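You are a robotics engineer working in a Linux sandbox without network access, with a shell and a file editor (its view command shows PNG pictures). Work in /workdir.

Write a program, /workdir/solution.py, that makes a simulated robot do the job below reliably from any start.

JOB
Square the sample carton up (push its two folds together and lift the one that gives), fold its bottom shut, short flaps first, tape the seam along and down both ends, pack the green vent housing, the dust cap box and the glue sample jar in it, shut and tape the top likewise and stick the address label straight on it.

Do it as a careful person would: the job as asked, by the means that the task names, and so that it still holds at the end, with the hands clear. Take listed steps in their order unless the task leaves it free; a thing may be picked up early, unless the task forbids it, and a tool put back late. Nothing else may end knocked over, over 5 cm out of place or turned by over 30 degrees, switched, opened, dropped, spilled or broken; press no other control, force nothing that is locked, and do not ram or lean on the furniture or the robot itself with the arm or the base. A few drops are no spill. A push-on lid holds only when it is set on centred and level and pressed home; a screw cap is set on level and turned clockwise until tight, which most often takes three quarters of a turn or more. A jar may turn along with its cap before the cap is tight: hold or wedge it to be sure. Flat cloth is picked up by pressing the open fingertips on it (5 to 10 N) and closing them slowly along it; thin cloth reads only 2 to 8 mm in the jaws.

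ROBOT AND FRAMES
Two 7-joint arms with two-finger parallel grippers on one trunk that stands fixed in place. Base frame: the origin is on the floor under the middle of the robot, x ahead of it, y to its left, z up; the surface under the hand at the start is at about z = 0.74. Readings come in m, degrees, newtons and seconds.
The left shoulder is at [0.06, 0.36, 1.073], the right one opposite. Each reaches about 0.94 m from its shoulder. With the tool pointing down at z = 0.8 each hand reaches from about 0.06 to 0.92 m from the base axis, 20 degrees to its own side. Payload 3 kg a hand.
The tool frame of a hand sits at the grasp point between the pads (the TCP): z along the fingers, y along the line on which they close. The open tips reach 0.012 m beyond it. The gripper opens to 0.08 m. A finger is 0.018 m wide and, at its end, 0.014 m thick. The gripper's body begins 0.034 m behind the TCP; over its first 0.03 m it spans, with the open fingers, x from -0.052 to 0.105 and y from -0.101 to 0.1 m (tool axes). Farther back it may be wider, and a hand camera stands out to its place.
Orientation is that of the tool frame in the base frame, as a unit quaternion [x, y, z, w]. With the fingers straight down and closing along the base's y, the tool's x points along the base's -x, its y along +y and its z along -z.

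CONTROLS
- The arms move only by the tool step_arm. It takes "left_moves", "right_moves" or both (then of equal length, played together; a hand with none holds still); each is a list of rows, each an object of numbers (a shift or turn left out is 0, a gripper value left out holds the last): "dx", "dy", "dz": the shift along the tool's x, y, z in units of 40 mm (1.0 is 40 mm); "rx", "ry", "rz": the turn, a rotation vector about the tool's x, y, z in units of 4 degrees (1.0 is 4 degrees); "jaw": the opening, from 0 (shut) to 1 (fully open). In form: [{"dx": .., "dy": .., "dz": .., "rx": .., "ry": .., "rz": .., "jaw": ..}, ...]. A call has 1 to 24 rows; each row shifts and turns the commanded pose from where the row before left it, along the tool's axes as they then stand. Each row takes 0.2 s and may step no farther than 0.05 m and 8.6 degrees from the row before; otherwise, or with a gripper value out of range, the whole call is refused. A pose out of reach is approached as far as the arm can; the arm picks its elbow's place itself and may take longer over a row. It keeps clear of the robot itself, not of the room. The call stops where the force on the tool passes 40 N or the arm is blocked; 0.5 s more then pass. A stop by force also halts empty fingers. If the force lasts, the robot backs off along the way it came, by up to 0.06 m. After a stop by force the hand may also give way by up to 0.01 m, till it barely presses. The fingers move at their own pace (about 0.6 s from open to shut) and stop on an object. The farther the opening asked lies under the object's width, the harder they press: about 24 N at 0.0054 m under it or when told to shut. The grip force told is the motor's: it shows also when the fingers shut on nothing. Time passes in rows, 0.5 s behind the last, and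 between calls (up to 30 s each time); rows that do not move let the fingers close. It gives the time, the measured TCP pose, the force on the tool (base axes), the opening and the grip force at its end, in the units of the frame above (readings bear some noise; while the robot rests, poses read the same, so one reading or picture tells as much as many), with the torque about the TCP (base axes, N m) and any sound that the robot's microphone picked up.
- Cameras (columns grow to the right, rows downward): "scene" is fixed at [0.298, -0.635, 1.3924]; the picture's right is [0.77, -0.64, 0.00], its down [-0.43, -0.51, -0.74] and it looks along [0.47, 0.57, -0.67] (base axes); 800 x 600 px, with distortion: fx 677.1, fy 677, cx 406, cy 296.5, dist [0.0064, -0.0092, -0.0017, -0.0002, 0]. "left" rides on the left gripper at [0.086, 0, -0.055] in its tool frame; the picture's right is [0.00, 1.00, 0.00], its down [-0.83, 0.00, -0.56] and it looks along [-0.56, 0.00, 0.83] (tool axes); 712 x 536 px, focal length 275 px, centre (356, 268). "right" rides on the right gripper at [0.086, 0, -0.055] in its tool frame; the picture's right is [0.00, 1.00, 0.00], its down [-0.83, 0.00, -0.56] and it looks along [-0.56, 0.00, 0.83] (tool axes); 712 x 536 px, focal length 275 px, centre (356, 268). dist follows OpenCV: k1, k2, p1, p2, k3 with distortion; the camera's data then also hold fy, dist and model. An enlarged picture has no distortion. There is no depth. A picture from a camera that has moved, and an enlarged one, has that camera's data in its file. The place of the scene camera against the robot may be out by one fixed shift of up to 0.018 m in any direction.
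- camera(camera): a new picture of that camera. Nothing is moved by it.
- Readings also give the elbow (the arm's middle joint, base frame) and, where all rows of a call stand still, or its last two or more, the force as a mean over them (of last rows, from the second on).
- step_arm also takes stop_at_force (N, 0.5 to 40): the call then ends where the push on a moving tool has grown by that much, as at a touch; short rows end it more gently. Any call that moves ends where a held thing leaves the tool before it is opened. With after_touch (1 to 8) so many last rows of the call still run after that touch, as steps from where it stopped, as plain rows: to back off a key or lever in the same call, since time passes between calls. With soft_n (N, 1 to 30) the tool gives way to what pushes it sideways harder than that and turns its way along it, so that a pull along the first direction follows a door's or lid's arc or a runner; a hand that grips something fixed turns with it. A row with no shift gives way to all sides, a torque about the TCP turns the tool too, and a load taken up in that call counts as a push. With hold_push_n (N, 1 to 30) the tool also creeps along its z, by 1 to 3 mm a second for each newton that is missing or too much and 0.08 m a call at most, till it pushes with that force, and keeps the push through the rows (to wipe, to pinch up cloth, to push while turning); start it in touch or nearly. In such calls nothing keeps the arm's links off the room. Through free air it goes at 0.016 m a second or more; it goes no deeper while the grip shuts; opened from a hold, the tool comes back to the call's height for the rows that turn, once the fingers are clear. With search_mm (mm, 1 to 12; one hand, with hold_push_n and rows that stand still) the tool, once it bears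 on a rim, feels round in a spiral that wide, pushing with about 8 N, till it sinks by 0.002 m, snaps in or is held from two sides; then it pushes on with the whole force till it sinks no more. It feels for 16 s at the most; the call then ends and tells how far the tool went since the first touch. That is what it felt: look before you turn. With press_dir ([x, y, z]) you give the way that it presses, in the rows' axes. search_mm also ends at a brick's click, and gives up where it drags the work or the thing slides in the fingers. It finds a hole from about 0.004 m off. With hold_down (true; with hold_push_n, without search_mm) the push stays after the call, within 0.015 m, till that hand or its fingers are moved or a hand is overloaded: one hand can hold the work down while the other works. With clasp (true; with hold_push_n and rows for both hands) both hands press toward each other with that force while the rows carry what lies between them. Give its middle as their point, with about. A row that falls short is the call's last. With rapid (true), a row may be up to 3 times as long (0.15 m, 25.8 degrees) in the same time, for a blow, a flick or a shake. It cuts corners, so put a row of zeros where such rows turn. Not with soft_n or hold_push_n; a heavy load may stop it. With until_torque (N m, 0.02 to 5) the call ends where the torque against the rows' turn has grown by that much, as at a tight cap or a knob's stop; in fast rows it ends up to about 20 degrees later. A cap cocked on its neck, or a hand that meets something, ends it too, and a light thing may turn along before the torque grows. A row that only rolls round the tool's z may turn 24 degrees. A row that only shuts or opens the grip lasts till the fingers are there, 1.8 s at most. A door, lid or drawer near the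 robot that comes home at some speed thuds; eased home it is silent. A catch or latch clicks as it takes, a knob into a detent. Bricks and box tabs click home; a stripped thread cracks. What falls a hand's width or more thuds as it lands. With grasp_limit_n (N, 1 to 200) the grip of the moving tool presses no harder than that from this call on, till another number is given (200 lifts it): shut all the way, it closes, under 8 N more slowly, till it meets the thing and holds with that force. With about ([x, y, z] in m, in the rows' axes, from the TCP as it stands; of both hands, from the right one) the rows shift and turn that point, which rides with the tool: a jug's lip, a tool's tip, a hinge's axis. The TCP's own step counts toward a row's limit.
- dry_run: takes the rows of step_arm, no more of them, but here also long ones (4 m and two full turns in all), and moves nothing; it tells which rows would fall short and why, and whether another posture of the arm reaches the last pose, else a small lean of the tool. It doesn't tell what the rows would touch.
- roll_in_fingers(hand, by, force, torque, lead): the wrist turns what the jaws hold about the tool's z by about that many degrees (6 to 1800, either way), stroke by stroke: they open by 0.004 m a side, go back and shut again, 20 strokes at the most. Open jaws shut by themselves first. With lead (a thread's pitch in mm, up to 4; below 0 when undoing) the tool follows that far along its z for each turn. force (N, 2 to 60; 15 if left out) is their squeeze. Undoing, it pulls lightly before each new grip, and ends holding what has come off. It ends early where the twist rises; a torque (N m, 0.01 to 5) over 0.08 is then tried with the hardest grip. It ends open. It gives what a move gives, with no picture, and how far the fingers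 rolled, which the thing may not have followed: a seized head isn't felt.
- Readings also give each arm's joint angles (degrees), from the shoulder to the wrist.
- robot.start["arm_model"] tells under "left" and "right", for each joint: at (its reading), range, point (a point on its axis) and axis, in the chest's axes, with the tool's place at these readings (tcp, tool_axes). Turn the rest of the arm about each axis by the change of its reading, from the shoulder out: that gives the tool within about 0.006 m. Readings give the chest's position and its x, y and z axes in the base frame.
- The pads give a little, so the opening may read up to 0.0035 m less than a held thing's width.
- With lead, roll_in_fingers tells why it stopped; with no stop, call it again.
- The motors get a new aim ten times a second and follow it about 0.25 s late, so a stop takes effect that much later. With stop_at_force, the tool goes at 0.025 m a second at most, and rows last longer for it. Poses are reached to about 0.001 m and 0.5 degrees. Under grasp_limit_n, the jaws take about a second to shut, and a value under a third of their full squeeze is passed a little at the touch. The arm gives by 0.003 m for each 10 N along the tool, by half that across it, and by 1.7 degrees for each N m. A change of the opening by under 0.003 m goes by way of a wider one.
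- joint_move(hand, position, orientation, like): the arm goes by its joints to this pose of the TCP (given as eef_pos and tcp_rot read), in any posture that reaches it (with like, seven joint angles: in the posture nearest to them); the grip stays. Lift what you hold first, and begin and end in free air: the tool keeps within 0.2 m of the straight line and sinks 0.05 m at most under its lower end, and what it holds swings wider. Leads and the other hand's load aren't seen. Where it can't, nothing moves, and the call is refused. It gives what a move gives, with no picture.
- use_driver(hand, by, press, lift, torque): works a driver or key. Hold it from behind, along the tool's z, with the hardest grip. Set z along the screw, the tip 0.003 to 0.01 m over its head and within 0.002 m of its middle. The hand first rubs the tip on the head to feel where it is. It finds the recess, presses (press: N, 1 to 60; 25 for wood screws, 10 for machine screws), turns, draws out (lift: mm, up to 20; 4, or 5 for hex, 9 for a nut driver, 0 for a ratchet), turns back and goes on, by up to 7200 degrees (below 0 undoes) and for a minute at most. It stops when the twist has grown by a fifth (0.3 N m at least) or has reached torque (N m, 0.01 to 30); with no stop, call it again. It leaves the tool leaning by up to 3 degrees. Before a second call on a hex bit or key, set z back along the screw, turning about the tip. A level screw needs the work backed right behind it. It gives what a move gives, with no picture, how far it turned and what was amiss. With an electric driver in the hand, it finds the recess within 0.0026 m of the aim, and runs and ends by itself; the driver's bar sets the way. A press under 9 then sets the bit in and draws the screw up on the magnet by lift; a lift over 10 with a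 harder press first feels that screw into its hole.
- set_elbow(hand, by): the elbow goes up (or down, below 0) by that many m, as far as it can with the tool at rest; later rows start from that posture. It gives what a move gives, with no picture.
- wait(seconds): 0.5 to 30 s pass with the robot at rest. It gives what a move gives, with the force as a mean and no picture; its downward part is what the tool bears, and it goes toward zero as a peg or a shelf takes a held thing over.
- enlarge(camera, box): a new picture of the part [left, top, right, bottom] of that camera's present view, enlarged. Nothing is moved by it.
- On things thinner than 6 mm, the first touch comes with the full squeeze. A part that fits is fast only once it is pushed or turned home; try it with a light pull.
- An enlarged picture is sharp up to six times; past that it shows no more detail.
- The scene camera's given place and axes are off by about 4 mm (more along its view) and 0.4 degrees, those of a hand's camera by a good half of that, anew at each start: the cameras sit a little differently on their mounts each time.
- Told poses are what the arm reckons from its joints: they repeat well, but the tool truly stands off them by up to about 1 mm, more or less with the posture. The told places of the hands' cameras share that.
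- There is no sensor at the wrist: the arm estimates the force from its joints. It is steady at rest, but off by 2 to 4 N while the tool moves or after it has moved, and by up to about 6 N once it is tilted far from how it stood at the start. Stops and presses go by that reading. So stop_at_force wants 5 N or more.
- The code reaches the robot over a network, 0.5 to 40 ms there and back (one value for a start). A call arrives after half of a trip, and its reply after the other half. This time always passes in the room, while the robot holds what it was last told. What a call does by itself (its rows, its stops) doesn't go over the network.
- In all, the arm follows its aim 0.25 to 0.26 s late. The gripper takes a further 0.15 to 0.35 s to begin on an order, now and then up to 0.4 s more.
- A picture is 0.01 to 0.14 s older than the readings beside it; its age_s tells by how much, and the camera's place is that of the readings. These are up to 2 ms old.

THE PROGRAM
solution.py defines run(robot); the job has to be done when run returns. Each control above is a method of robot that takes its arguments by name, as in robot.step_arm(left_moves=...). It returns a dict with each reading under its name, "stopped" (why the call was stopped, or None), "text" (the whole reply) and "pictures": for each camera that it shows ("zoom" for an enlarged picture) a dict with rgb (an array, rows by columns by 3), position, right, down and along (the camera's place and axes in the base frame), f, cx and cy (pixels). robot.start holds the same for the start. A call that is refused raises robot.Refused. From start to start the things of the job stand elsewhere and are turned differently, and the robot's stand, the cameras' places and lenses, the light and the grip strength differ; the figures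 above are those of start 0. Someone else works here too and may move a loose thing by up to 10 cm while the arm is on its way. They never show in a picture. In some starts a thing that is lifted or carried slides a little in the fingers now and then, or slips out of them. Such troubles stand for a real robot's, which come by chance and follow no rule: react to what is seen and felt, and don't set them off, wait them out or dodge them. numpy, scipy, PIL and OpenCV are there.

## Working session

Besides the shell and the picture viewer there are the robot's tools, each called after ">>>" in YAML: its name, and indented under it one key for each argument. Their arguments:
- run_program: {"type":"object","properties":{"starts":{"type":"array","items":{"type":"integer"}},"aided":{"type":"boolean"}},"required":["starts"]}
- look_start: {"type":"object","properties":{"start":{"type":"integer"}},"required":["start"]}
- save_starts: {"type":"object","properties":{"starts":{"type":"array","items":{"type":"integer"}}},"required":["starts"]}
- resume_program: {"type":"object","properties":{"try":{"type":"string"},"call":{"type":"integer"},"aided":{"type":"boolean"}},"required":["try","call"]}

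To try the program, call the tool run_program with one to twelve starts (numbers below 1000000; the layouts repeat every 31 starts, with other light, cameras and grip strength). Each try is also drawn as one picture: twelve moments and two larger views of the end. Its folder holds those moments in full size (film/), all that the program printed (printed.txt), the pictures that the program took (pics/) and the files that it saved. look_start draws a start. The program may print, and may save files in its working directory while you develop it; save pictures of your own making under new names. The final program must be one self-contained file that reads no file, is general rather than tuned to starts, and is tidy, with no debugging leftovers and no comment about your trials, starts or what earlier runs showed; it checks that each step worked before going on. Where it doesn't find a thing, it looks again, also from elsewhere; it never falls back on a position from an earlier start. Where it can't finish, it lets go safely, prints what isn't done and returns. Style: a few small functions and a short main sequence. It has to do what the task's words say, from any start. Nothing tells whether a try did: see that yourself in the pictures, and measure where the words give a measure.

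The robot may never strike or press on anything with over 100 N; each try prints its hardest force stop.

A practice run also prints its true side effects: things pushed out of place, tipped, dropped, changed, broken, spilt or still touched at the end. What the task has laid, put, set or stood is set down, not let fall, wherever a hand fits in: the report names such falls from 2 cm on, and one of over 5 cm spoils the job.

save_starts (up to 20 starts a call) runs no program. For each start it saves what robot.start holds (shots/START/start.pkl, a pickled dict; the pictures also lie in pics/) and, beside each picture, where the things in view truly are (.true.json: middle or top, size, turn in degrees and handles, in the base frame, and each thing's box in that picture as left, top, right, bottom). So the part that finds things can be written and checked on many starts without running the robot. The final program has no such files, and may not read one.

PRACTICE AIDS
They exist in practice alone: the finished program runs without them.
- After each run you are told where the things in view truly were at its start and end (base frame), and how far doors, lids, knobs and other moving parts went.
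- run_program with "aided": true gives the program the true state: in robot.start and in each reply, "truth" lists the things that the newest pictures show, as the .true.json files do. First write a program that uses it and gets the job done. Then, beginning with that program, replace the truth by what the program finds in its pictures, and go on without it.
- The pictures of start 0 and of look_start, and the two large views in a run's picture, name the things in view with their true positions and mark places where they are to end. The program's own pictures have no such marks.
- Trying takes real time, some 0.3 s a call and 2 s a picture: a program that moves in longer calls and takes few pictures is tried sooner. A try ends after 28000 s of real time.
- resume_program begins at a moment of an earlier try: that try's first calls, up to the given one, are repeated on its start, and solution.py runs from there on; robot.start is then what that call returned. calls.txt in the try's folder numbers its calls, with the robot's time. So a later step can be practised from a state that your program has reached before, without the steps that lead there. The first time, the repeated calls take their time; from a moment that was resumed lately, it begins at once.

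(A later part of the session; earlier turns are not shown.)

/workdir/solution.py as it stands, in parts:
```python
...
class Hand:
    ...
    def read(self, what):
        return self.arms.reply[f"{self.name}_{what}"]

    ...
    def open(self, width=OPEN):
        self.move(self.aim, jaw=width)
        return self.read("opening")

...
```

View /workdir/v/e.jpg

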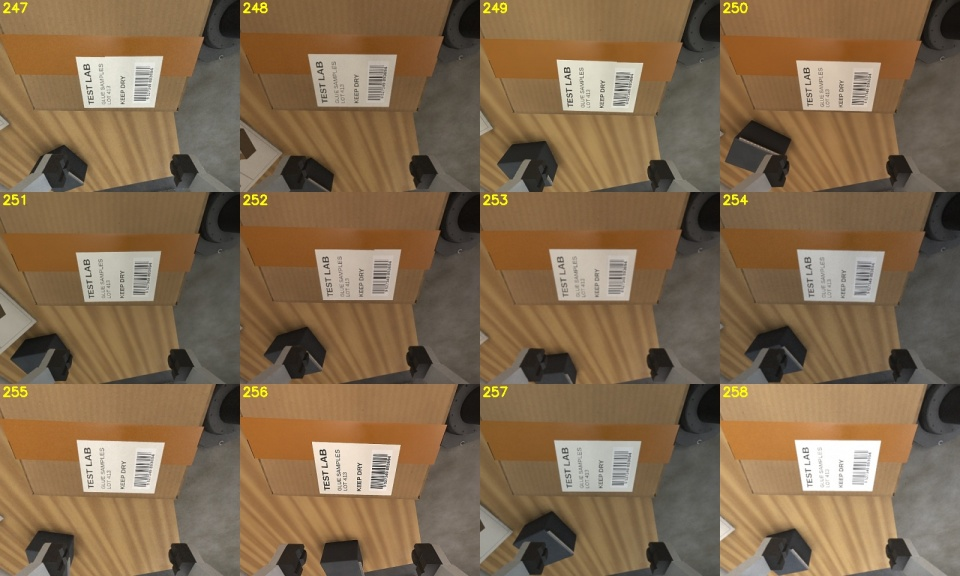

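View /workdir/v/m.jpg

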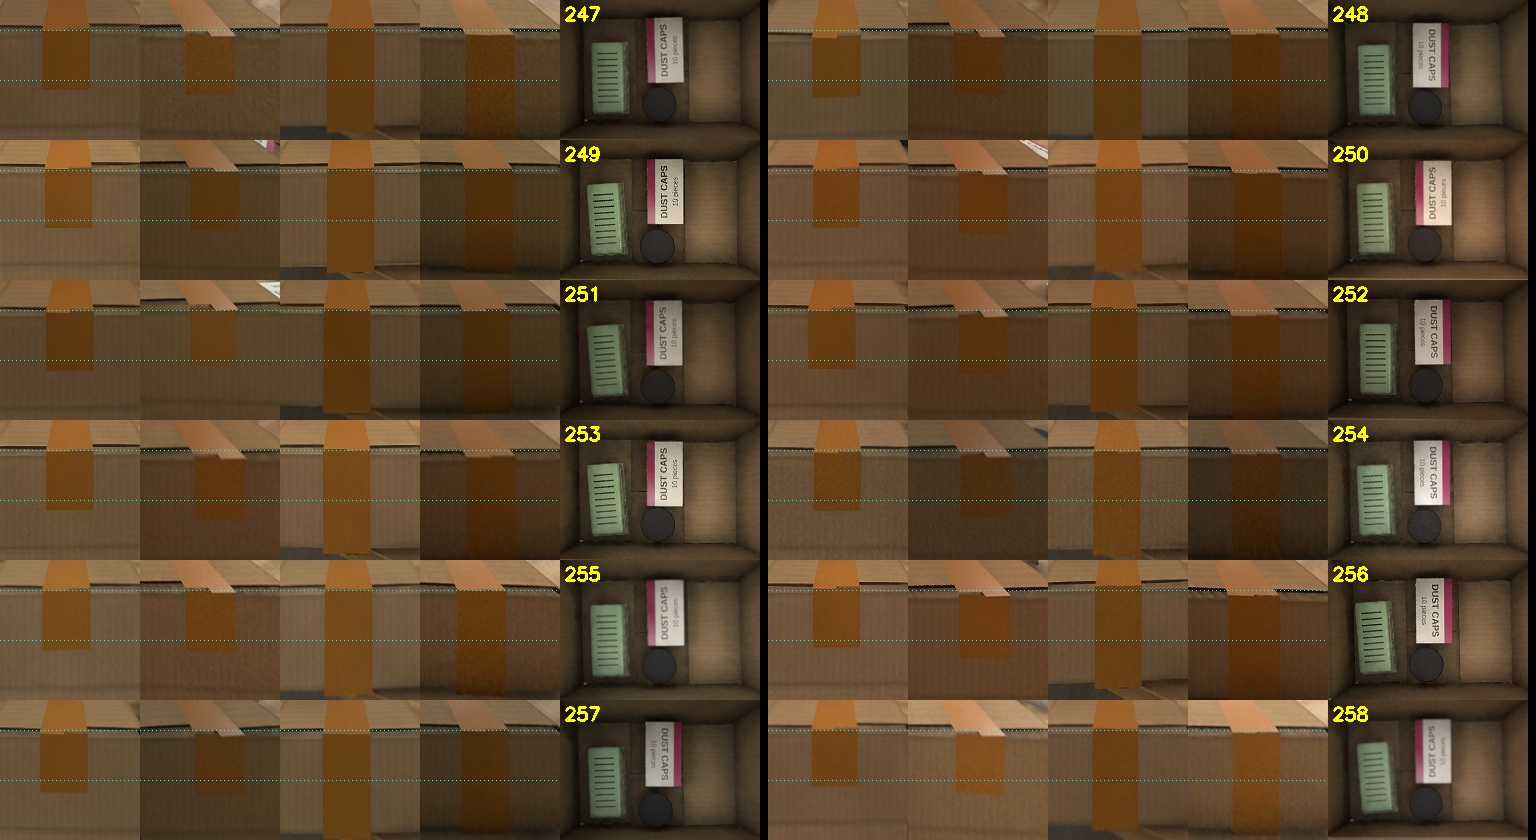

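>>> run_program:
  starts: [259,260,261,262,263,264,265,266,268,269]

```text
start 259: the program ran to its end; ended at 850 s after 378 calls; force stops 0; side effects: none; picture: runs/098_start259/film.png
truly, at the start (base frame, m): sample carton middle [0.73, -0.29, 0.742], turned -90.0 degrees; green vent housing middle [0.737, -0.111, 0.755], turned 19.0 degrees; sample carton inside top [0.685, -0.29, 0.823], turned -90.0 degrees; dust cap box middle [0.759, 0.005, 0.758], turned -79.0 degrees; glue sample jar middle [0.621, 0.072, 0.762], turned -156.0 degrees; address label middle [0.86, -0.04, 0.815], turned -90.0 degrees; sample carton back bottom flap middle [0.638, -0.45, 0.751], turned to 0.0 degrees (shut 90.0, open 0.0); sample carton front bottom flap middle [0.639, -0.29, 0.742], turned to 0.0 degrees (shut 90.0, open 0.0); sample carton left bottom flap middle [0.642, -0.25, 0.748], turned to 0.0 degrees (shut 90.0, open 0.0); sample carton right bottom flap middle [0.642, -0.49, 0.745], turned to -0.0 degrees (shut 90.0, open 0.0); sample carton back wall middle [0.73, -0.45, 0.751], turned to 178.0 degrees (shut 90.0, open 0.0); sample carton left wall middle [0.73, -0.25, 0.748], turned to 2.0 degrees (shut 90.0, open 0.0); sample carton right wall middle [0.73, -0.491, 0.745], turned to 2.0 degrees (shut 90.0, open 0.0); sample carton back top flap middle [0.821, -0.45, 0.751], turned to 0.0 degrees (shut 90.0, open 0.0); sample carton front top flap middle [0.821, -0.29, 0.742], turned to 0.0 degrees (shut 90.0, open 0.0); sample carton left top flap middle [0.817, -0.25, 0.748], turned to 0.0 degrees (shut 90.0, open 0.0)
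truly, at the end (base frame, m): sample carton middle [0.615, -0.242, 0.792], turned 158.0 degrees; address label middle [0.638, -0.122, 0.845], turned -111.0 degrees; red tape gun middle [0.758, -0.714, 0.769], turned 11.0 degrees; sample carton front top flap middle [0.63, -0.204, 0.843], turned to 90.1 degrees (shut 90.0, open 0.0)
truly, parts that move: sample carton back bottom flap turns from 90 (shut) to 0 (open) degrees: 0 at the start, 0 to 90.3 on the way, 90 at the end; sample carton front bottom flap turns from 90 (shut) to 0 (open) degrees: 0 at the start, 0 to 90.3 on the way, 90 at the end; sample carton left bottom flap turns from 90 (shut) to 0 (open) degrees: 0 at the start, -7.6 to 146.4 on the way, 89.7 at the end; sample carton right bottom flap turns from 90 (shut) to 0 (open) degrees: -0 at the start, -7.8 to 149.3 on the way, 89.7 at the end; sample carton back wall turns from 90 (shut) to 0 (open) degrees: 178 at the start, 49.3 to 178 on the way, 90.7 at the end; sample carton left wall turns from 90 (shut) to 0 (open) degrees: 2 at the start, 2 to 130.7 on the way, 89.3 at the end; sample carton right wall turns from 90 (shut) to 0 (open) degrees: 2 at the start, 2 to 130.7 on the way, 89.3 at the end; sample carton back top flap turns from 90 (shut) to 0 (open) degrees: 0 at the start, -86.5 to 90.3 on the way, 90.3 at the end

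start 260: the program ran to its end; ended at 781 s after 349 calls; force stops 0; side effects: none; picture: runs/098_start260/film.png
truly, at the start (base frame, m): green vent housing middle [0.618, 0.028, 0.755], turned 47.0 degrees; sample carton inside top [0.685, -0.24, 0.823], turned -90.0 degrees; dust cap box middle [0.704, -0.077, 0.758], turned 6.0 degrees; glue sample jar middle [0.797, 0.133, 0.762], turned 37.0 degrees; address label middle [0.86, 0.01, 0.815], turned -90.0 degrees; sample carton front bottom flap middle [0.639, -0.24, 0.742], turned to 0.0 degrees (shut 90.0, open 0.0); sample carton left bottom flap middle [0.643, -0.2, 0.748], turned to 0.0 degrees (shut 90.0, open 0.0); sample carton back bottom flap middle [0.639, -0.4, 0.751], turned to 0.0 degrees (shut 90.0, open 0.0); sample carton right bottom flap middle [0.643, -0.44, 0.745], turned to -0.0 degrees (shut 90.0, open 0.0); sample carton left wall middle [0.73, -0.2, 0.748], turned to 2.0 degrees (shut 90.0, open 0.0); sample carton back wall middle [0.73, -0.4, 0.751], turned to 178.0 degrees (shut 90.0, open 0.0); sample carton right wall middle [0.73, -0.44, 0.745], turned to 2.0 degrees (shut 90.0, open 0.0); label feeder middle [0.886, 0.01, 0.777], turned -90.0 degrees; sample carton left top flap middle [0.817, -0.2, 0.748], turned to 0.0 degrees (shut 90.0, open 0.0); sample carton front top flap middle [0.821, -0.24, 0.742], turned to 0.0 degrees (shut 90.0, open 0.0); sample carton back top flap middle [0.821, -0.4, 0.751], turned to 0.0 degrees (shut 90.0, open 0.0)
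truly, at the end (base frame, m): sample carton middle [0.616, -0.24, 0.792], turned 159.0 degrees; address label middle [0.637, -0.121, 0.845], turned -111.0 degrees; red tape gun middle [0.76, -0.661, 0.769], turned 11.0 degrees; sample carton front top flap middle [0.631, -0.202, 0.843], turned to 90.1 degrees (shut 90.0, open 0.0)
truly, parts that move: sample carton front bottom flap turns from 90 (shut) to 0 (open) degrees: 0 at the start, 0 to 90.3 on the way, 90 at the end; sample carton left bottom flap turns from 90 (shut) to 0 (open) degrees: 0 at the start, -7.5 to 145.3 on the way, 89.7 at the end; sample carton back bottom flap turns from 90 (shut) to 0 (open) degrees: 0 at the start, 0 to 90.3 on the way, 90 at the end; sample carton right bottom flap turns from 90 (shut) to 0 (open) degrees: -0 at the start, -8 to 144.4 on the way, 89.7 at the end; sample carton left wall turns from 90 (shut) to 0 (open) degrees: 2 at the start, 2 to 130.1 on the way, 89.4 at the end; sample carton back wall turns from 90 (shut) to 0 (open) degrees: 178 at the start, 49.9 to 178 on the way, 90.6 at the end; sample carton right wall turns from 90 (shut) to 0 (open) degrees: 2 at the start, 2 to 130.1 on the way, 89.4 at the end; sample carton left top flap turns from 90 (shut) to 0 (open) degrees: 0 at the start, -7.7 to 147.6 on the way, 90 at the end

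start 261: the program ran to its end; ended at 841 s after 374 calls; force stops 0; side effects: none; picture: runs/098_start261/film.png
truly, at the start (base frame, m): green vent housing middle [0.6, -0.129, 0.755], turned 168.0 degrees; sample carton inside top [0.685, -0.29, 0.823], turned -90.0 degrees; dust cap box middle [0.758, 0.014, 0.758], turned -143.0 degrees; glue sample jar middle [0.713, -0.133, 0.762], turned -180.0 degrees; address label middle [0.86, -0.04, 0.815], turned -90.0 degrees; sample carton back bottom flap middle [0.639, -0.45, 0.751], turned to 0.0 degrees (shut 90.0, open 0.0); sample carton right bottom flap middle [0.643, -0.49, 0.745], turned to -0.0 degrees (shut 90.0, open 0.0); sample carton front bottom flap middle [0.639, -0.29, 0.742], turned to 0.0 degrees (shut 90.0, open 0.0); sample carton left bottom flap middle [0.643, -0.25, 0.748], turned to 0.0 degrees (shut 90.0, open 0.0); sample carton back wall middle [0.73, -0.45, 0.751], turned to 178.0 degrees (shut 90.0, open 0.0); sample carton right wall middle [0.73, -0.49, 0.745], turned to 2.0 degrees (shut 90.0, open 0.0); sample carton left wall middle [0.73, -0.25, 0.748], turned to 2.0 degrees (shut 90.0, open 0.0)
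truly, at the end (base frame, m): sample carton middle [0.61, -0.244, 0.792], turned 158.0 degrees; address label middle [0.636, -0.125, 0.845], turned -112.0 degrees; red tape gun middle [0.765, -0.712, 0.769], turned 11.0 degrees; sample carton front top flap middle [0.625, -0.206, 0.843], turned to 90.1 degrees (shut 90.0, open 0.0)
truly, parts that move: sample carton back bottom flap turns from 90 (shut) to 0 (open) degrees: 0 at the start, -1.5 to 90.3 on the way, 90 at the end; sample carton right bottom flap turns from 90 (shut) to 0 (open) degrees: -0 at the start, -8.1 to 148.9 on the way, 89.7 at the end; sample carton front bottom flap turns from 90 (shut) to 0 (open) degrees: 0 at the start, -1.5 to 90.3 on the way, 90 at the end; sample carton left bottom flap turns from 90 (shut) to 0 (open) degrees: 0 at the start, -8.2 to 147.8 on the way, 89.7 at the end; sample carton back wall turns from 90 (shut) to 0 (open) degrees: 178 at the start, 49.1 to 178 on the way, 90.9 at the end; sample carton right wall turns from 90 (shut) to 0 (open) degrees: 2 at the start, 2 to 130.9 on the way, 89.1 at the end; sample carton left wall turns from 90 (shut) to 0 (open) degrees: 2 at the start, 2 to 130.9 on the way, 89.1 at the end; sample carton back top flap turns from 90 (shut) to 0 (open) degrees: 0 at the start, -87.9 to 90.3 on the way, 90.3 at the end

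start 262: the program ran to its end; ended at 793 s after 355 calls; force stops 0; side effects: none; picture: runs/098_start262/film.png
truly, at the start (base frame, m): sample carton middle [0.664, -0.089, 0.742], turned -83.0 degrees; green vent housing middle [0.681, 0.118, 0.755], turned 88.0 degrees; sample carton inside top [0.619, -0.095, 0.823], turned -83.0 degrees; dust cap box middle [0.737, 0.254, 0.758], turned -112.0 degrees; glue sample jar middle [0.632, 0.301, 0.762], turned 67.0 degrees; address label middle [0.86, 0.194, 0.815], turned -66.0 degrees; sample carton back wall middle [0.683, -0.248, 0.751], turned to 178.0 degrees (shut 90.0, open 0.0); sample carton back bottom flap middle [0.593, -0.259, 0.751], turned to 0.0 degrees (shut 90.0, open 0.0); sample carton right wall middle [0.689, -0.288, 0.745], turned to 2.0 degrees (shut 90.0, open 0.0); sample carton back top flap middle [0.774, -0.237, 0.751], turned to 0.0 degrees (shut 90.0, open 0.0); sample carton right bottom flap middle [0.602, -0.299, 0.745], turned to -0.0 degrees (shut 90.0, open 0.0); sample carton front bottom flap middle [0.573, -0.101, 0.742], turned to 0.0 degrees (shut 90.0, open 0.0); sample carton left wall middle [0.659, -0.049, 0.748], turned to 2.0 degrees (shut 90.0, open 0.0); sample carton right top flap middle [0.775, -0.277, 0.745], turned to -0.0 degrees (shut 90.0, open 0.0); sample carton left bottom flap middle [0.572, -0.06, 0.748], turned to 0.0 degrees (shut 90.0, open 0.0); sample carton front top flap middle [0.754, -0.078, 0.742], turned to 0.0 degrees (shut 90.0, open 0.0)
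truly, at the end (base frame, m): sample carton middle [0.613, -0.238, 0.792], turned 158.0 degrees; address label middle [0.637, -0.12, 0.845], turned -112.0 degrees; sample carton front top flap middle [0.628, -0.201, 0.843], turned to 90.2 degrees (shut 90.0, open 0.0); red tape gun middle [0.823, -0.507, 0.769], turned 15.0 degrees
truly, parts that move: sample carton back wall turns from 90 (shut) to 0 (open) degrees: 178 at the start, 47.8 to 178 on the way, 90.5 at the end; sample carton back bottom flap turns from 90 (shut) to 0 (open) degrees: 0 at the start, 0 to 90.3 on the way, 90 at the end; sample carton right wall turns from 90 (shut) to 0 (open) degrees: 2 at the start, 2 to 132.2 on the way, 89.5 at the end; sample carton back top flap turns from 90 (shut) to 0 (open) degrees: 0 at the start, -87.1 to 90.3 on the way, 90.3 at the end; sample carton right bottom flap turns from 90 (shut) to 0 (open) degrees: -0 at the start, -7.8 to 147.5 on the way, 89.7 at the end; sample carton front bottom flap turns from 90 (shut) to 0 (open) degrees: 0 at the start, 0 to 90.3 on the way, 90 at the end; sample carton left wall turns from 90 (shut) to 0 (open) degrees: 2 at the start, 2 to 132.2 on the way, 89.5 at the end; sample carton right top flap turns from 90 (shut) to 0 (open) degrees: -0 at the start, -8 to 138.9 on the way, 90 at the end

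start 263: the program ran to its end; ended at 799 s after 353 calls; force stops 0; side effects: none; picture: runs/098_start263/film.png
truly, at the start (base frame, m): sample carton middle [0.715, -0.237, 0.742], turned -76.0 degrees; green vent housing middle [0.609, 0.006, 0.755], turned -51.0 degrees; sample carton inside top [0.672, -0.248, 0.823], turned -76.0 degrees; dust cap box middle [0.738, -0.023, 0.758], turned -156.0 degrees; glue sample jar middle [0.693, 0.253, 0.762], turned 154.0 degrees; address label middle [0.892, -0.006, 0.815], turned -117.0 degrees; sample carton front bottom flap middle [0.627, -0.259, 0.742], turned to 0.0 degrees (shut 90.0, open 0.0); sample carton left bottom flap middle [0.621, -0.219, 0.748], turned to 0.0 degrees (shut 90.0, open 0.0); sample carton back bottom flap middle [0.665, -0.415, 0.751], turned to 0.0 degrees (shut 90.0, open 0.0); sample carton right bottom flap middle [0.678, -0.453, 0.745], turned to -0.0 degrees (shut 90.0, open 0.0); sample carton left wall middle [0.706, -0.198, 0.748], turned to 2.0 degrees (shut 90.0, open 0.0); sample carton back wall middle [0.754, -0.393, 0.751], turned to 178.0 degrees (shut 90.0, open 0.0); label feeder middle [0.915, -0.018, 0.777], turned -117.0 degrees; sample carton left top flap middle [0.791, -0.178, 0.748], turned to 0.0 degrees (shut 90.0, open 0.0); sample carton front top flap middle [0.804, -0.216, 0.742], turned to 0.0 degrees (shut 90.0, open 0.0)
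truly, at the end (base frame, m): sample carton middle [0.612, -0.24, 0.792], turned 159.0 degrees; address label middle [0.639, -0.124, 0.845], turned -110.0 degrees; red tape gun middle [0.771, -0.622, 0.769], turned 20.0 degrees; sample carton front top flap middle [0.626, -0.202, 0.843], turned to 90.2 degrees (shut 90.0, open 0.0)
truly, parts that move: sample carton front bottom flap turns from 90 (shut) to 0 (open) degrees: 0 at the start, 0 to 90.3 on the way, 90 at the end; sample carton left bottom flap turns from 90 (shut) to 0 (open) degrees: 0 at the start, -8 to 144.3 on the way, 89.7 at the end; sample carton back bottom flap turns from 90 (shut) to 0 (open) degrees: 0 at the start, 0 to 90.3 on the way, 90 at the end; sample carton right bottom flap turns from 90 (shut) to 0 (open) degrees: -0 at the start, -7.6 to 147.5 on the way, 89.7 at the end; sample carton left wall turns from 90 (shut) to 0 (open) degrees: 2 at the start, 2 to 130.6 on the way, 89.4 at the end; sample carton back wall turns from 90 (shut) to 0 (open) degrees: 178 at the start, 49.4 to 178 on the way, 90.6 at the end; sample carton left top flap turns from 90 (shut) to 0 (open) degrees: 0 at the start, -8 to 151 on the way, 91 at the end; sample carton front top flap turns from 90 (shut) to 0 (open) degrees: 0 at the start, -87.9 to 90.3 on the way, 90.2 at the end

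start 264: the program ran to its end; ended at 841 s after 374 calls; force stops 0; side effects: none; picture: runs/098_start264/film.png
truly, at the start (base frame, m): sample carton middle [0.715, -0.34, 0.742], turned -78.0 degrees; green vent housing middle [0.674, -0.029, 0.755], turned -16.0 degrees; sample carton inside top [0.672, -0.35, 0.823], turned -78.0 degrees; dust cap box middle [0.627, 0.077, 0.758], turned -161.0 degrees; glue sample jar middle [0.669, -0.133, 0.762], turned 110.0 degrees; address label middle [0.879, -0.038, 0.815], turned -81.0 degrees; sample carton left bottom flap middle [0.621, -0.319, 0.748], turned to 0.0 degrees (shut 90.0, open 0.0); sample carton front bottom flap middle [0.626, -0.359, 0.742], turned to 0.0 degrees (shut 90.0, open 0.0); sample carton back bottom flap middle [0.659, -0.516, 0.751], turned to 0.0 degrees (shut 90.0, open 0.0); sample carton left wall middle [0.707, -0.301, 0.748], turned to 2.0 degrees (shut 90.0, open 0.0); sample carton right bottom flap middle [0.671, -0.554, 0.745], turned to -0.0 degrees (shut 90.0, open 0.0)
truly, at the end (base frame, m): sample carton middle [0.615, -0.24, 0.792], turned 159.0 degrees; address label middle [0.634, -0.119, 0.845], turned -111.0 degrees; sample carton front top flap middle [0.63, -0.202, 0.843], turned to 90.1 degrees (shut 90.0, open 0.0)
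truly, parts that move: sample carton left bottom flap turns from 90 (shut) to 0 (open) degrees: 0 at the start, -7.6 to 145.6 on the way, 89.7 at the end; sample carton front bottom flap turns from 90 (shut) to 0 (open) degrees: 0 at the start, 0 to 90.3 on the way, 90 at the end; sample carton back bottom flap turns from 90 (shut) to 0 (open) degrees: 0 at the start, 0 to 90.3 on the way, 90 at the end; sample carton left wall turns from 90 (shut) to 0 (open) degrees: 2 at the start, 2 to 130.9 on the way, 89.5 at the end; sample carton right bottom flap turns from 90 (shut) to 0 (open) degrees: -0 at the start, -7.7 to 147.4 on the way, 89.7 at the end; sample carton left top flap turns from 90 (shut) to 0 (open) degrees: 0 at the start, -7.8 to 149.5 on the way, 90.2 at the end; sample carton back wall turns from 90 (shut) to 0 (open) degrees: 178 at the start, 49.1 to 178 on the way, 90.5 at the end; sample carton front top flap turns from 90 (shut) to 0 (open) degrees: 0 at the start, -86.7 to 90.3 on the way, 90.1 at the end

start 265: the program ran to its end; ended at 815 s after 360 calls; force stops 0; side effects: none; picture: runs/098_start265/film.png
truly, at the start (base frame, m): sample carton middle [0.687, -0.195, 0.742], turned -98.0 degrees; green vent housing middle [0.57, 0.078, 0.755], turned -88.0 degrees; sample carton inside top [0.643, -0.189, 0.823], turned -98.0 degrees; dust cap box middle [0.677, 0.144, 0.758], turned -1.0 degrees; glue sample jar middle [0.888, -0.112, 0.762], turned -27.0 degrees; address label middle [0.89, 0.083, 0.815], turned -110.0 degrees; sample carton back bottom flap middle [0.574, -0.341, 0.751], turned to 0.0 degrees (shut 90.0, open 0.0); sample carton back wall middle [0.665, -0.354, 0.751], turned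 to 178.0 degrees (shut 90.0, open 0.0); sample carton front bottom flap middle [0.597, -0.182, 0.742], turned to 0.0 degrees (shut 90.0, open 0.0); sample carton back top flap middle [0.755, -0.367, 0.751], turned to 0.0 degrees (shut 90.0, open 0.0); sample carton left bottom flap middle [0.606, -0.143, 0.748], turned to 0.0 degrees (shut 90.0, open 0.0); sample carton left wall middle [0.693, -0.156, 0.748], turned to 2.0 degrees (shut 90.0, open 0.0); sample carton front top flap middle [0.778, -0.208, 0.742], turned to 0.0 degrees (shut 90.0, open 0.0); sample carton left top flap middle [0.779, -0.168, 0.748], turned to 0.0 degrees (shut 90.0, open 0.0); label feeder middle [0.914, 0.074, 0.777], turned -110.0 degrees
truly, at the end (base frame, m): sample carton middle [0.614, -0.236, 0.792], turned 159.0 degrees; address label middle [0.636, -0.118, 0.845], turned -110.0 degrees; red tape gun middle [0.78, -0.666, 0.769], turned -16.0 degrees; sample carton front top flap middle [0.628, -0.198, 0.843], turned to 90.2 degrees (shut 90.0, open 0.0)
truly, parts that move: sample carton back bottom flap turns from 90 (shut) to 0 (open) degrees: 0 at the start, 0 to 90.3 on the way, 90 at the end; sample carton back wall turns from 90 (shut) to 0 (open) degrees: 178 at the start, 48 to 178 on the way, 90.4 at the end; sample carton front bottom flap turns from 90 (shut) to 0 (open) degrees: 0 at the start, 0 to 90.3 on the way, 90 at the end; sample carton back top flap turns from 90 (shut) to 0 (open) degrees: 0 at the start, -86.8 to 90.3 on the way, 90.3 at the end; sample carton left bottom flap turns from 90 (shut) to 0 (open) degrees: 0 at the start, -7.4 to 145.7 on the way, 89.7 at the end; sample carton left wall turns from 90 (shut) to 0 (open) degrees: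 2 at the start, 2 to 132 on the way, 89.6 at the end; sample carton front top flap turns from 90 (shut) to 0 (open) degrees: 0 at the start, -87.6 to 90.3 on the way, 90.2 at the end; sample carton left top flap turns from 90 (shut) to 0 (open) degrees: 0 at the start, -7.9 to 147.7 on the way, 90 at the end

start 266: the program ran to its end; ended at 1008 s after 495 calls; force stops 0; side effects: none; picture: runs/098_start266/film.png
truly, at the start (base frame, m): sample carton middle [0.73, -0.19, 0.742], turned -90.0 degrees; green vent housing middle [0.615, 0.055, 0.755], turned -87.0 degrees; sample carton inside top [0.685, -0.19, 0.823], turned -90.0 degrees; dust cap box middle [0.736, 0.208, 0.758], turned -90.0 degrees; glue sample jar middle [0.693, 0.087, 0.762], turned 73.0 degrees; address label middle [0.86, 0.06, 0.815], turned -90.0 degrees; sample carton front bottom flap middle [0.639, -0.19, 0.742], turned to 0.0 degrees (shut 90.0, open 0.0); sample carton left bottom flap middle [0.643, -0.15, 0.748], turned to 0.0 degrees (shut 90.0, open 0.0); sample carton back bottom flap middle [0.639, -0.35, 0.751], turned to 0.0 degrees (shut 90.0, open 0.0); sample carton right bottom flap middle [0.642, -0.39, 0.745], turned to -0.0 degrees (shut 90.0, open 0.0); sample carton left wall middle [0.73, -0.15, 0.748], turned to 2.0 degrees (shut 90.0, open 0.0); sample carton back wall middle [0.73, -0.35, 0.751], turned to 178.0 degrees (shut 90.0, open 0.0); sample carton right wall middle [0.73, -0.391, 0.745], turned to 2.0 degrees (shut 90.0, open 0.0)
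truly, at the end (base frame, m): sample carton middle [0.614, -0.237, 0.792], turned 159.0 degrees; address label middle [0.636, -0.12, 0.845], turned -111.0 degrees; red tape gun middle [0.762, -0.613, 0.769], turned 11.0 degrees; sample carton front top flap middle [0.629, -0.199, 0.843], turned to 90.2 degrees (shut 90.0, open 0.0)
truly, parts that move: sample carton front bottom flap turns from 90 (shut) to 0 (open) degrees: 0 at the start, -1.5 to 90.3 on the way, 90 at the end; sample carton left bottom flap turns from 90 (shut) to 0 (open) degrees: 0 at the start, -7.3 to 145.7 on the way, 89.7 at the end; sample carton back bottom flap turns from 90 (shut) to 0 (open) degrees: 0 at the start, -1.5 to 90.3 on the way, 90 at the end; sample carton right bottom flap turns from 90 (shut) to 0 (open) degrees: -0 at the start, -7.9 to 148.7 on the way, 89.7 at the end; sample carton left wall turns from 90 (shut) to 0 (open) degrees: 2 at the start, 2 to 130.7 on the way, 89.6 at the end; sample carton back wall turns from 90 (shut) to 0 (open) degrees: 178 at the start, 49.3 to 178 on the way, 90.4 at the end; sample carton right wall turns from 90 (shut) to 0 (open) degrees: 2 at the start, 2 to 130.7 on the way, 89.6 at the end; sample carton back top flap turns from 90 (shut) to 0 (open) degrees: 0 at the start, -86.7 to 90.3 on the way, 90.3 at the end
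Trouble: stopped in row 15 (left hand): the held thing left the tool; the commanded pose is now the measured one.
Trouble: stopped in row 14 (left hand): the held thing left the tool; the commanded pose is now the measured one.
Trouble: stopped in row 7 (left hand): the held thing left the tool; the commanded pose is now the measured one.
Trouble: stopped in row 23 (left hand): the held thing left the tool; the commanded pose is now the measured one.
Trouble: stopped in row 16 (left hand): the held thing left the tool; the commanded pose is now the measured one.

start 268: the program ran to its end; ended at 822 s after 365 calls; force stops 0; side effects: none; picture: runs/098_start268/film.png
truly, at the start (base frame, m): sample carton middle [0.686, -0.203, 0.742], turned -56.0 degrees; green vent housing middle [0.629, 0.038, 0.755], turned -83.0 degrees; sample carton inside top [0.649, -0.227, 0.823], turned -56.0 degrees; dust cap box middle [0.776, 0.23, 0.758], turned -166.0 degrees; glue sample jar middle [0.708, 0.016, 0.762], turned -12.0 degrees; address label middle [0.79, 0.048, 0.815], turned -91.0 degrees; sample carton left bottom flap middle [0.591, -0.217, 0.748], turned to 0.0 degrees (shut 90.0, open 0.0); sample carton front bottom flap middle [0.61, -0.253, 0.742], turned to 0.0 degrees (shut 90.0, open 0.0); sample carton left wall middle [0.664, -0.169, 0.748], turned to 2.0 degrees (shut 90.0, open 0.0); sample carton back bottom flap middle [0.698, -0.386, 0.751], turned to 0.0 degrees (shut 90.0, open 0.0); label feeder middle [0.816, 0.048, 0.777], turned -91.0 degrees; sample carton right bottom flap middle [0.723, -0.418, 0.745], turned to -0.0 degrees (shut 90.0, open 0.0); sample carton back wall middle [0.774, -0.336, 0.751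], turned to 178.0 degrees (shut 90.0, open 0.0); sample carton left top flap middle [0.736, -0.121, 0.748], turned to 0.0 degrees (shut 90.0, open 0.0); sample carton front top flap middle [0.762, -0.152, 0.742], turned to 0.0 degrees (shut 90.0, open 0.0); sample carton right wall middle [0.796, -0.369, 0.745], turned to 2.0 degrees (shut 90.0, open 0.0)
truly, at the end (base frame, m): sample carton middle [0.618, -0.237, 0.792], turned 160.0 degrees; address label middle [0.639, -0.118, 0.845], turned -110.0 degrees; red tape gun middle [0.814, -0.588, 0.769], turned -6.0 degrees; sample carton front top flap middle [0.632, -0.199, 0.843], turned to 90.1 degrees (shut 90.0, open 0.0)
truly, parts that move: sample carton left bottom flap turns from 90 (shut) to 0 (open) degrees: 0 at the start, -7.7 to 145.7 on the way, 89.7 at the end; sample carton front bottom flap turns from 90 (shut) to 0 (open) degrees: 0 at the start, -1.1 to 90.3 on the way, 90 at the end; sample carton left wall turns from 90 (shut) to 0 (open) degrees: 2 at the start, 2 to 130.3 on the way, 89.6 at the end; sample carton back bottom flap turns from 90 (shut) to 0 (open) degrees: 0 at the start, -1 to 90.3 on the way, 90 at the end; sample carton right bottom flap turns from 90 (shut) to 0 (open) degrees: -0 at the start, -7.8 to 144.7 on the way, 89.7 at the end; sample carton back wall turns from 90 (shut) to 0 (open) degrees: 178 at the start, 49.7 to 178 on the way, 90.4 at the end; sample carton left top flap turns from 90 (shut) to 0 (open) degrees: 0 at the start, -7.7 to 147.5 on the way, 90 at the end; sample carton front top flap turns from 90 (shut) to 0 (open) degrees: 0 at the start, -87.3 to 90.3 on the way, 90.1 at the end

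start 269: the program ran to its end; ended at 855 s after 394 calls; force stops 0; side effects: none; picture: runs/098_start269/film.png
truly, at the start (base frame, m): sample carton middle [0.712, -0.17, 0.742], turned -91.0 degrees; green vent housing middle [0.704, 0.125, 0.755], turned 65.0 degrees; sample carton inside top [0.667, -0.169, 0.823], turned -91.0 degrees; dust cap box middle [0.864, 0.215, 0.758], turned -101.0 degrees; glue sample jar middle [0.586, 0.027, 0.762], turned 15.0 degrees; address label middle [0.883, 0.08, 0.815], turned -88.0 degrees; sample carton back bottom flap middle [0.617, -0.328, 0.751], turned to 0.0 degrees (shut 90.0, open 0.0); sample carton back wall middle [0.708, -0.33, 0.751], turned to 178.0 degrees (shut 90.0, open 0.0); sample carton right bottom flap middle [0.62, -0.368, 0.745], turned to -0.0 degrees (shut 90.0, open 0.0); sample carton front bottom flap middle [0.62, -0.168, 0.742], turned to 0.0 degrees (shut 90.0, open 0.0); sample carton right wall middle [0.707, -0.37, 0.745], turned to 2.0 degrees (shut 90.0, open 0.0); sample carton left bottom flap middle [0.625, -0.128, 0.748], turned to 0.0 degrees (shut 90.0, open 0.0); sample carton left wall middle [0.712, -0.13, 0.748], turned to 2.0 degrees (shut 90.0, open 0.0); sample carton back top flap middle [0.799, -0.332, 0.751], turned to 0.0 degrees (shut 90.0, open 0.0); sample carton right top flap middle [0.795, -0.372, 0.745], turned to -0.0 degrees (shut 90.0, open 0.0); sample carton front top flap middle [0.803, -0.172, 0.742], turned to 0.0 degrees (shut 90.0, open 0.0)
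truly, at the end (base frame, m): sample carton middle [0.613, -0.235, 0.792], turned 159.0 degrees; address label middle [0.634, -0.116, 0.845], turned -111.0 degrees; sample carton front top flap middle [0.628, -0.197, 0.843], turned to 90.2 degrees (shut 90.0, open 0.0); red tape gun middle [0.837, -0.587, 0.769], turned 22.0 degrees
truly, parts that move: sample carton back bottom flap turns from 90 (shut) to 0 (open) degrees: 0 at the start, 0 to 90.3 on the way, 90 at the end; sample carton back wall turns from 90 (shut) to 0 (open) degrees: 178 at the start, 49.1 to 178 on the way, 90.3 at the end; sample carton right bottom flap turns from 90 (shut) to 0 (open) degrees: -0 at the start, -7.7 to 148 on the way, 89.7 at the end; sample carton front bottom flap turns from 90 (shut) to 0 (open) degrees: 0 at the start, 0 to 90.3 on the way, 90 at the end; sample carton right wall turns from 90 (shut) to 0 (open) degrees: 2 at the start, 2 to 130.9 on the way, 89.7 at the end; sample carton left bottom flap turns from 90 (shut) to 0 (open) degrees: 0 at the start, -7.9 to 145.4 on the way, 89.7 at the end; sample carton left wall turns from 90 (shut) to 0 (open) degrees: 2 at the start, 2 to 130.9 on the way, 89.7 at the end; sample carton back top flap turns from 90 (shut) to 0 (open) degrees: 0 at the start, -86.5 to 90.3 on the way, 90.3 at the end
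Trouble: stopped in row 8 (left hand): the held thing left the tool; the commanded pose is now the measured one.
```

```bash
cd /workdir && cmp solution.py bak/097/solution.py && echo same && ./ends 098 && cp v/m.jpg v/ends098.jpg && ./tails 098 && cp v/m.jpg v/tails098.jpg && ls -la v/ends098.jpg v/tails098.jpg && cmp solution.py bak/097/solution.py && echo still same
```

```text
same
-rw-r--r-- 1 agent agent 321821 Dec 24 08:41 v/ends098.jpg
-rw-r--r-- 1 agent agent 314505 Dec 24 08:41 v/tails098.jpg
still same
```

View /workdir/v/ends098.jpg

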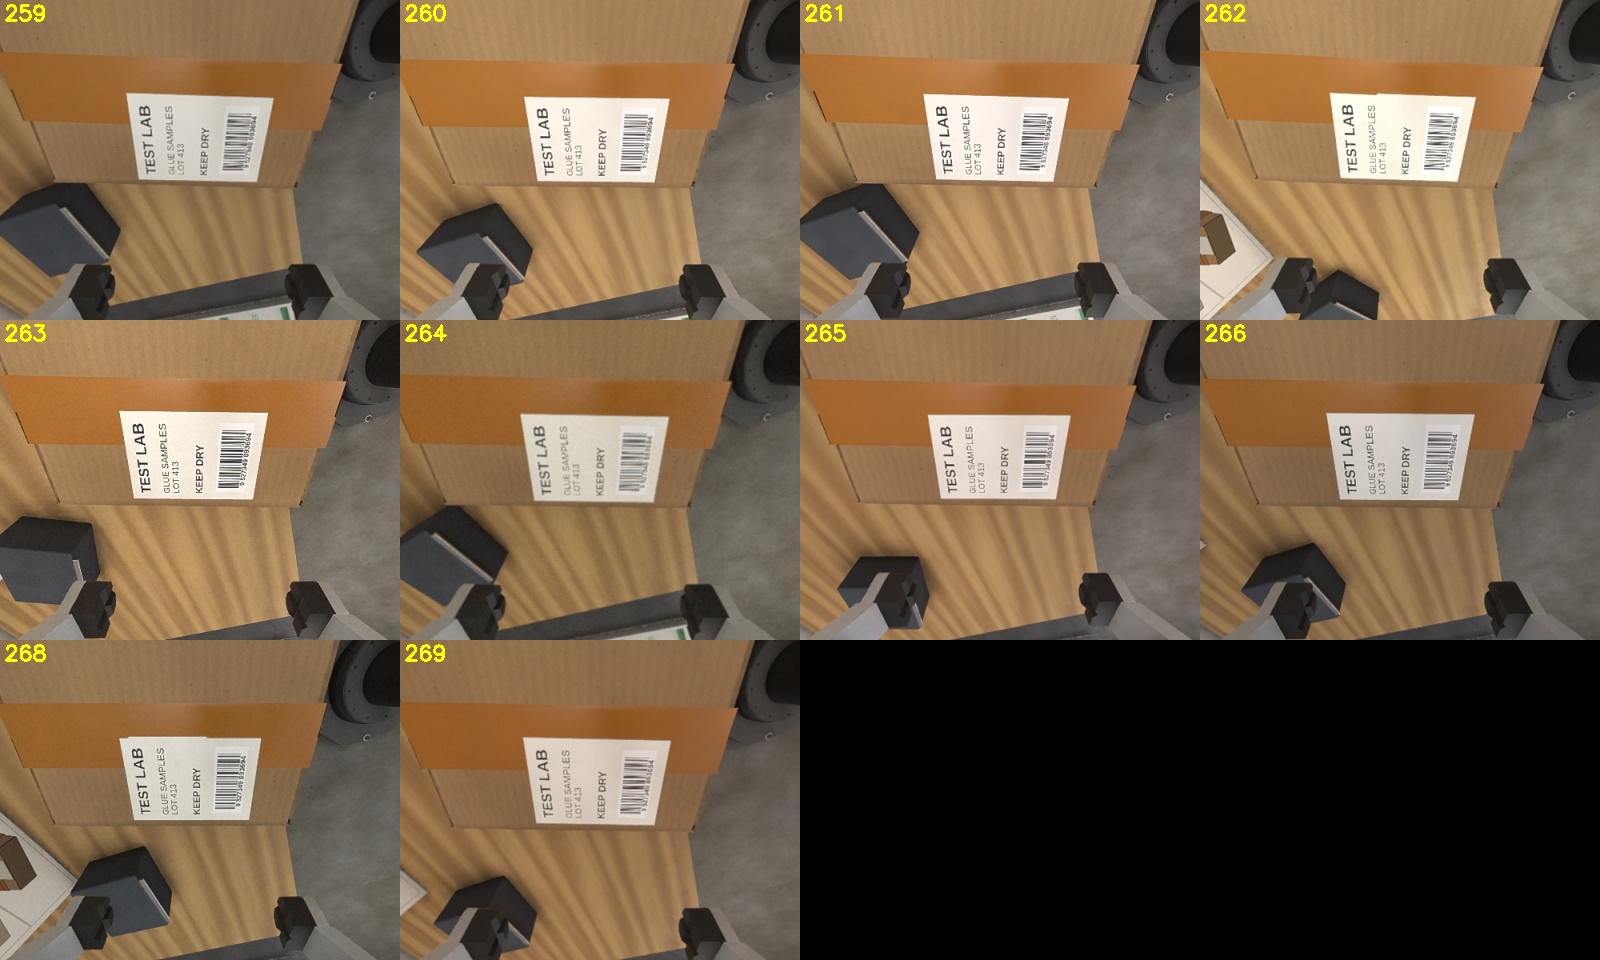

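View /workdir/v/tails098.jpg

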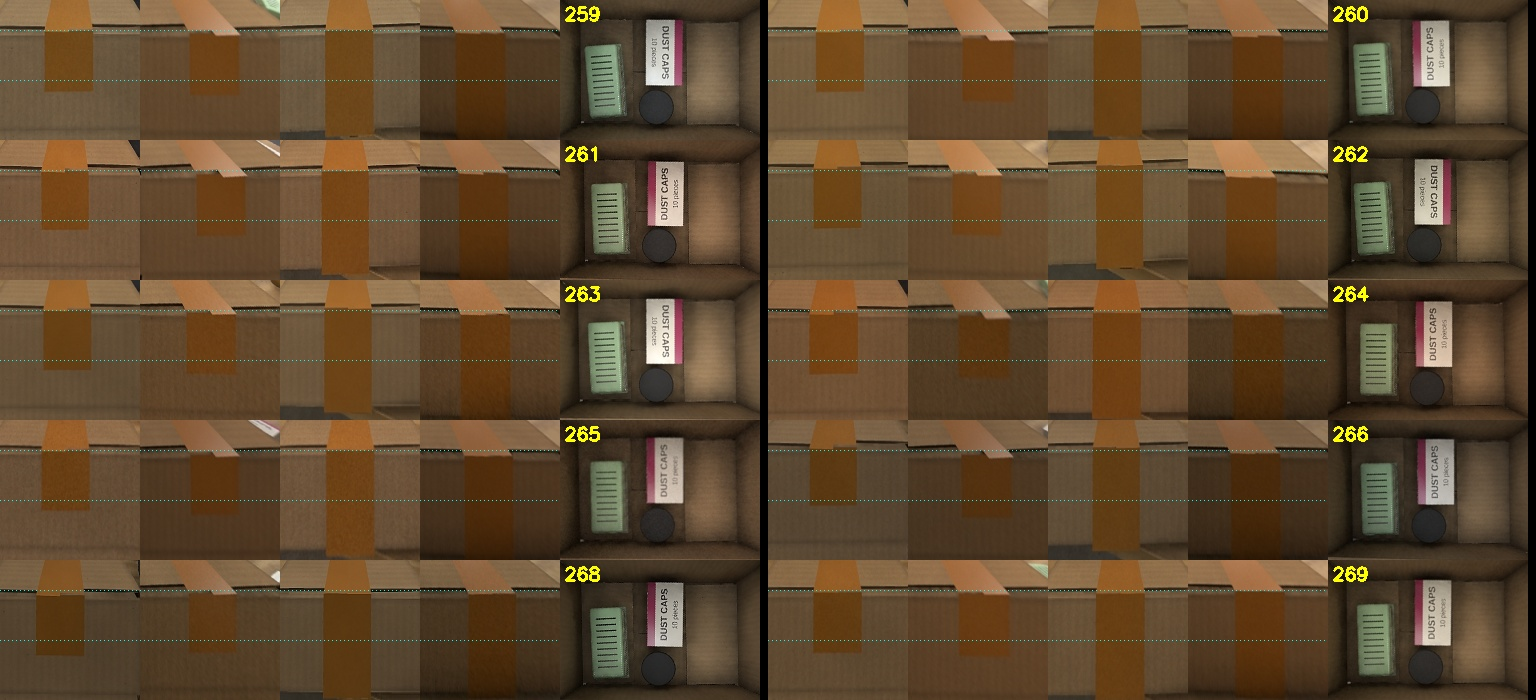

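```bash
cd /workdir && cat ends; echo ------; cat tails; echo ------; ls | head -80
```

```text
#!/usr/bin/env python3
# ends RUN: last picture (label) of each try -> v/m.jpg
import sys,glob,cv2,numpy as np
T=[]
for D in sorted(glob.glob(f'/workdir/runs/{sys.argv[1]}*')):
    P=sorted(glob.glob(D+'/pics/*_right.png')); im=cv2.imread(P[-1])[20:420,110:610]; im=cv2.resize(im,(400,320),interpolation=cv2.INTER_AREA)
    cv2.putText(im,D[-3:],(4,20),0,.7,(0,255,255),2); T.append(im)
while len(T)%4: T.append(T[0]*0)
cv2.imwrite('/workdir/v/m.jpg',np.vstack([np.hstack(T[i:i+4]) for i in range(0,len(T),4)]))
------
#!/usr/bin/env python3
# tails RUN: rectified end walls (bottom near/far, top near/far; line = 5 cm down) and the last look inside -> v/m.jpg
import sys,glob,cv2,json,numpy as np
exec(open('/workdir/src/a_base.py').read())
def rect(f,pts):
    j=json.load(open(f[:-3]+'json')); s=(pts-j['position'])@np.array([j['right'],j['down'],j['along']]).T
    return cv2.remap(cv2.imread(f),np.float32(j['f']*s[...,:2]/s[...,2:]+(j['cx'],j['cy'])),None,cv2.INTER_LINEAR)
R=[]
for D in sorted(glob.glob(f'/workdir/runs/{sys.argv[1]}*')):
    F=sorted(glob.glob(D+'/pics/*t.png')); P=np.array([json.load(open(f[:-3]+'json'))['position'] for f in F]); row=[]
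    for rim in (RIM_INVERTED,RIM_UPRIGHT):
        for side in (1,-1):
            lid=WORK@at(z=rim+LID); want=transform(viewpoint(transform(lid,(0,side*.12,-LID)),-20 if side>0 else 125,.2,48),CAMERA)
            ok=np.flatnonzero((np.linalg.norm(P-want,axis=1)<.06)&(abs(P[:,2]-want[2])<.02))
            u,v=np.meshgrid(np.linspace(-.07,.07,140),np.linspace(.03,-.11,140))
            im=rect(F[ok[-1]],transform(lid,np.dstack([u,0*u+side*.123,v]))) if len(ok) else np.zeros((140,140,3),np.uint8)
            im[80,::4]=(255,255,0); im[30,::4]=(255,255,0); row.append(im)
    ok=[i for i in range(len(F)) if 'left' in F[i] and np.linalg.norm(P[i]-transform(WORK,(0,0,.33)))<.045]
    u,v=np.meshgrid(np.linspace(.14,-.14,200),np.linspace(.098,-.098,140))
    im=rect(F[ok[-1]],transform(WORK,np.dstack([v,u,0*u+.035]))) if ok else np.zeros((140,200,3),np.uint8)
    cv2.putText(im,D[-3:],(4,20),0,.6,(0,255,255),2); R.append(np.hstack(row+[im,np.zeros((140,8,3),np.uint8)]))
if len(R)%2: R.append(R[0]*0)
cv2.imwrite('/workdir/v/m.jpg',np.vstack([np.hstack(R[i:i+2]) for i in range(0,len(R),2)]))
------
__pycache__
bak
dev
ends
fin
fl
gd
lg
mk
mo
mo2
pics
pr
qq
rs
runs
shots
sm
solution.py
src
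start0
tails
tl
v
```

```bash
cd /workdir && python3 -c "import ast;ast.parse(open('solution.py').read());print('parses')" && wc -l solution.py && grep -nE "open\(|imread|imwrite|pickle|truth|np\.load|np\.save" solution.py; for d in runs/097* runs/098*; do echo "== $d"; cat $d/printed.txt | cut -c1-170; done
```

```text
parses
1587 solution.py
214:    def open(self, width=OPEN):
871:            hand.open()
888:    hand.open()
916:        require(hand.open(width) > width - 0.004, "the housing does not slide")
924:    hand.open(0.066)
1029:def break_open(arms, flat):
1093:    break_open(arms, bench[FLAT] @ AGAINST_STOP)
1287:        hand.open(0.055)
1311:    hand.open(0.06)
1370:        hand.open(0.055)
1386:    hand.open(0.055)
1503:    hand.open(0.008)
1526:    left.open(0.02)
1546:            hand.open(min(OPEN, hand.read("opening") + 0.02))
== runs/097_start247
== runs/097_start248
Trouble: the tape gun is not in the fingers.
Trouble: stopped in row 21 (right hand): the held thing left the tool; the commanded pose is now the measured one.
== runs/097_start249
== runs/097_start250
Trouble: stopped in row 7 (left hand): the held thing left the tool; the commanded pose is now the measured one.
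== runs/097_start251
Trouble: the tape gun is not in the fingers.
Trouble: stopped in row 24 (right hand): the held thing left the tool; the commanded pose is now the measured one.
== runs/097_start252
== runs/097_start253
== runs/097_start254
== runs/097_start255
== runs/097_start256
Trouble: stopped in row 8 (left hand): the held thing left the tool; the commanded pose is now the measured one.
== runs/097_start257
Trouble: stopped in row 12 (left hand): the held thing left the tool; the commanded pose is now the measured one.
Trouble: stopped in row 9 (left hand): the held thing left the tool; the commanded pose is now the measured one.
Trouble: stopped in row 10 (left hand): the held thing left the tool; the commanded pose is now the measured one.
Trouble: stopped in row 12 (left hand): the held thing left the tool; the commanded pose is now the measured one.
== runs/097_start258
== runs/098_start259
== runs/098_start260
== runs/098_start261
== runs/098_start262
== runs/098_start263
== runs/098_start264
== runs/098_start265
== runs/098_start266
Trouble: stopped in row 15 (left hand): the held thing left the tool; the commanded pose is now the measured one.
Trouble: stopped in row 14 (left hand): the held thing left the tool; the commanded pose is now the measured one.
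Trouble: stopped in row 7 (left hand): the held thing left the tool; the commanded pose is now the measured one.
Trouble: stopped in row 23 (left hand): the held thing left the tool; the commanded pose is now the measured one.
Trouble: stopped in row 16 (left hand): the held thing left the tool; the commanded pose is now the measured one.
== runs/098_start268
== runs/098_start269
Trouble: stopped in row 8 (left hand): the held thing left the tool; the commanded pose is now the measured one.
```

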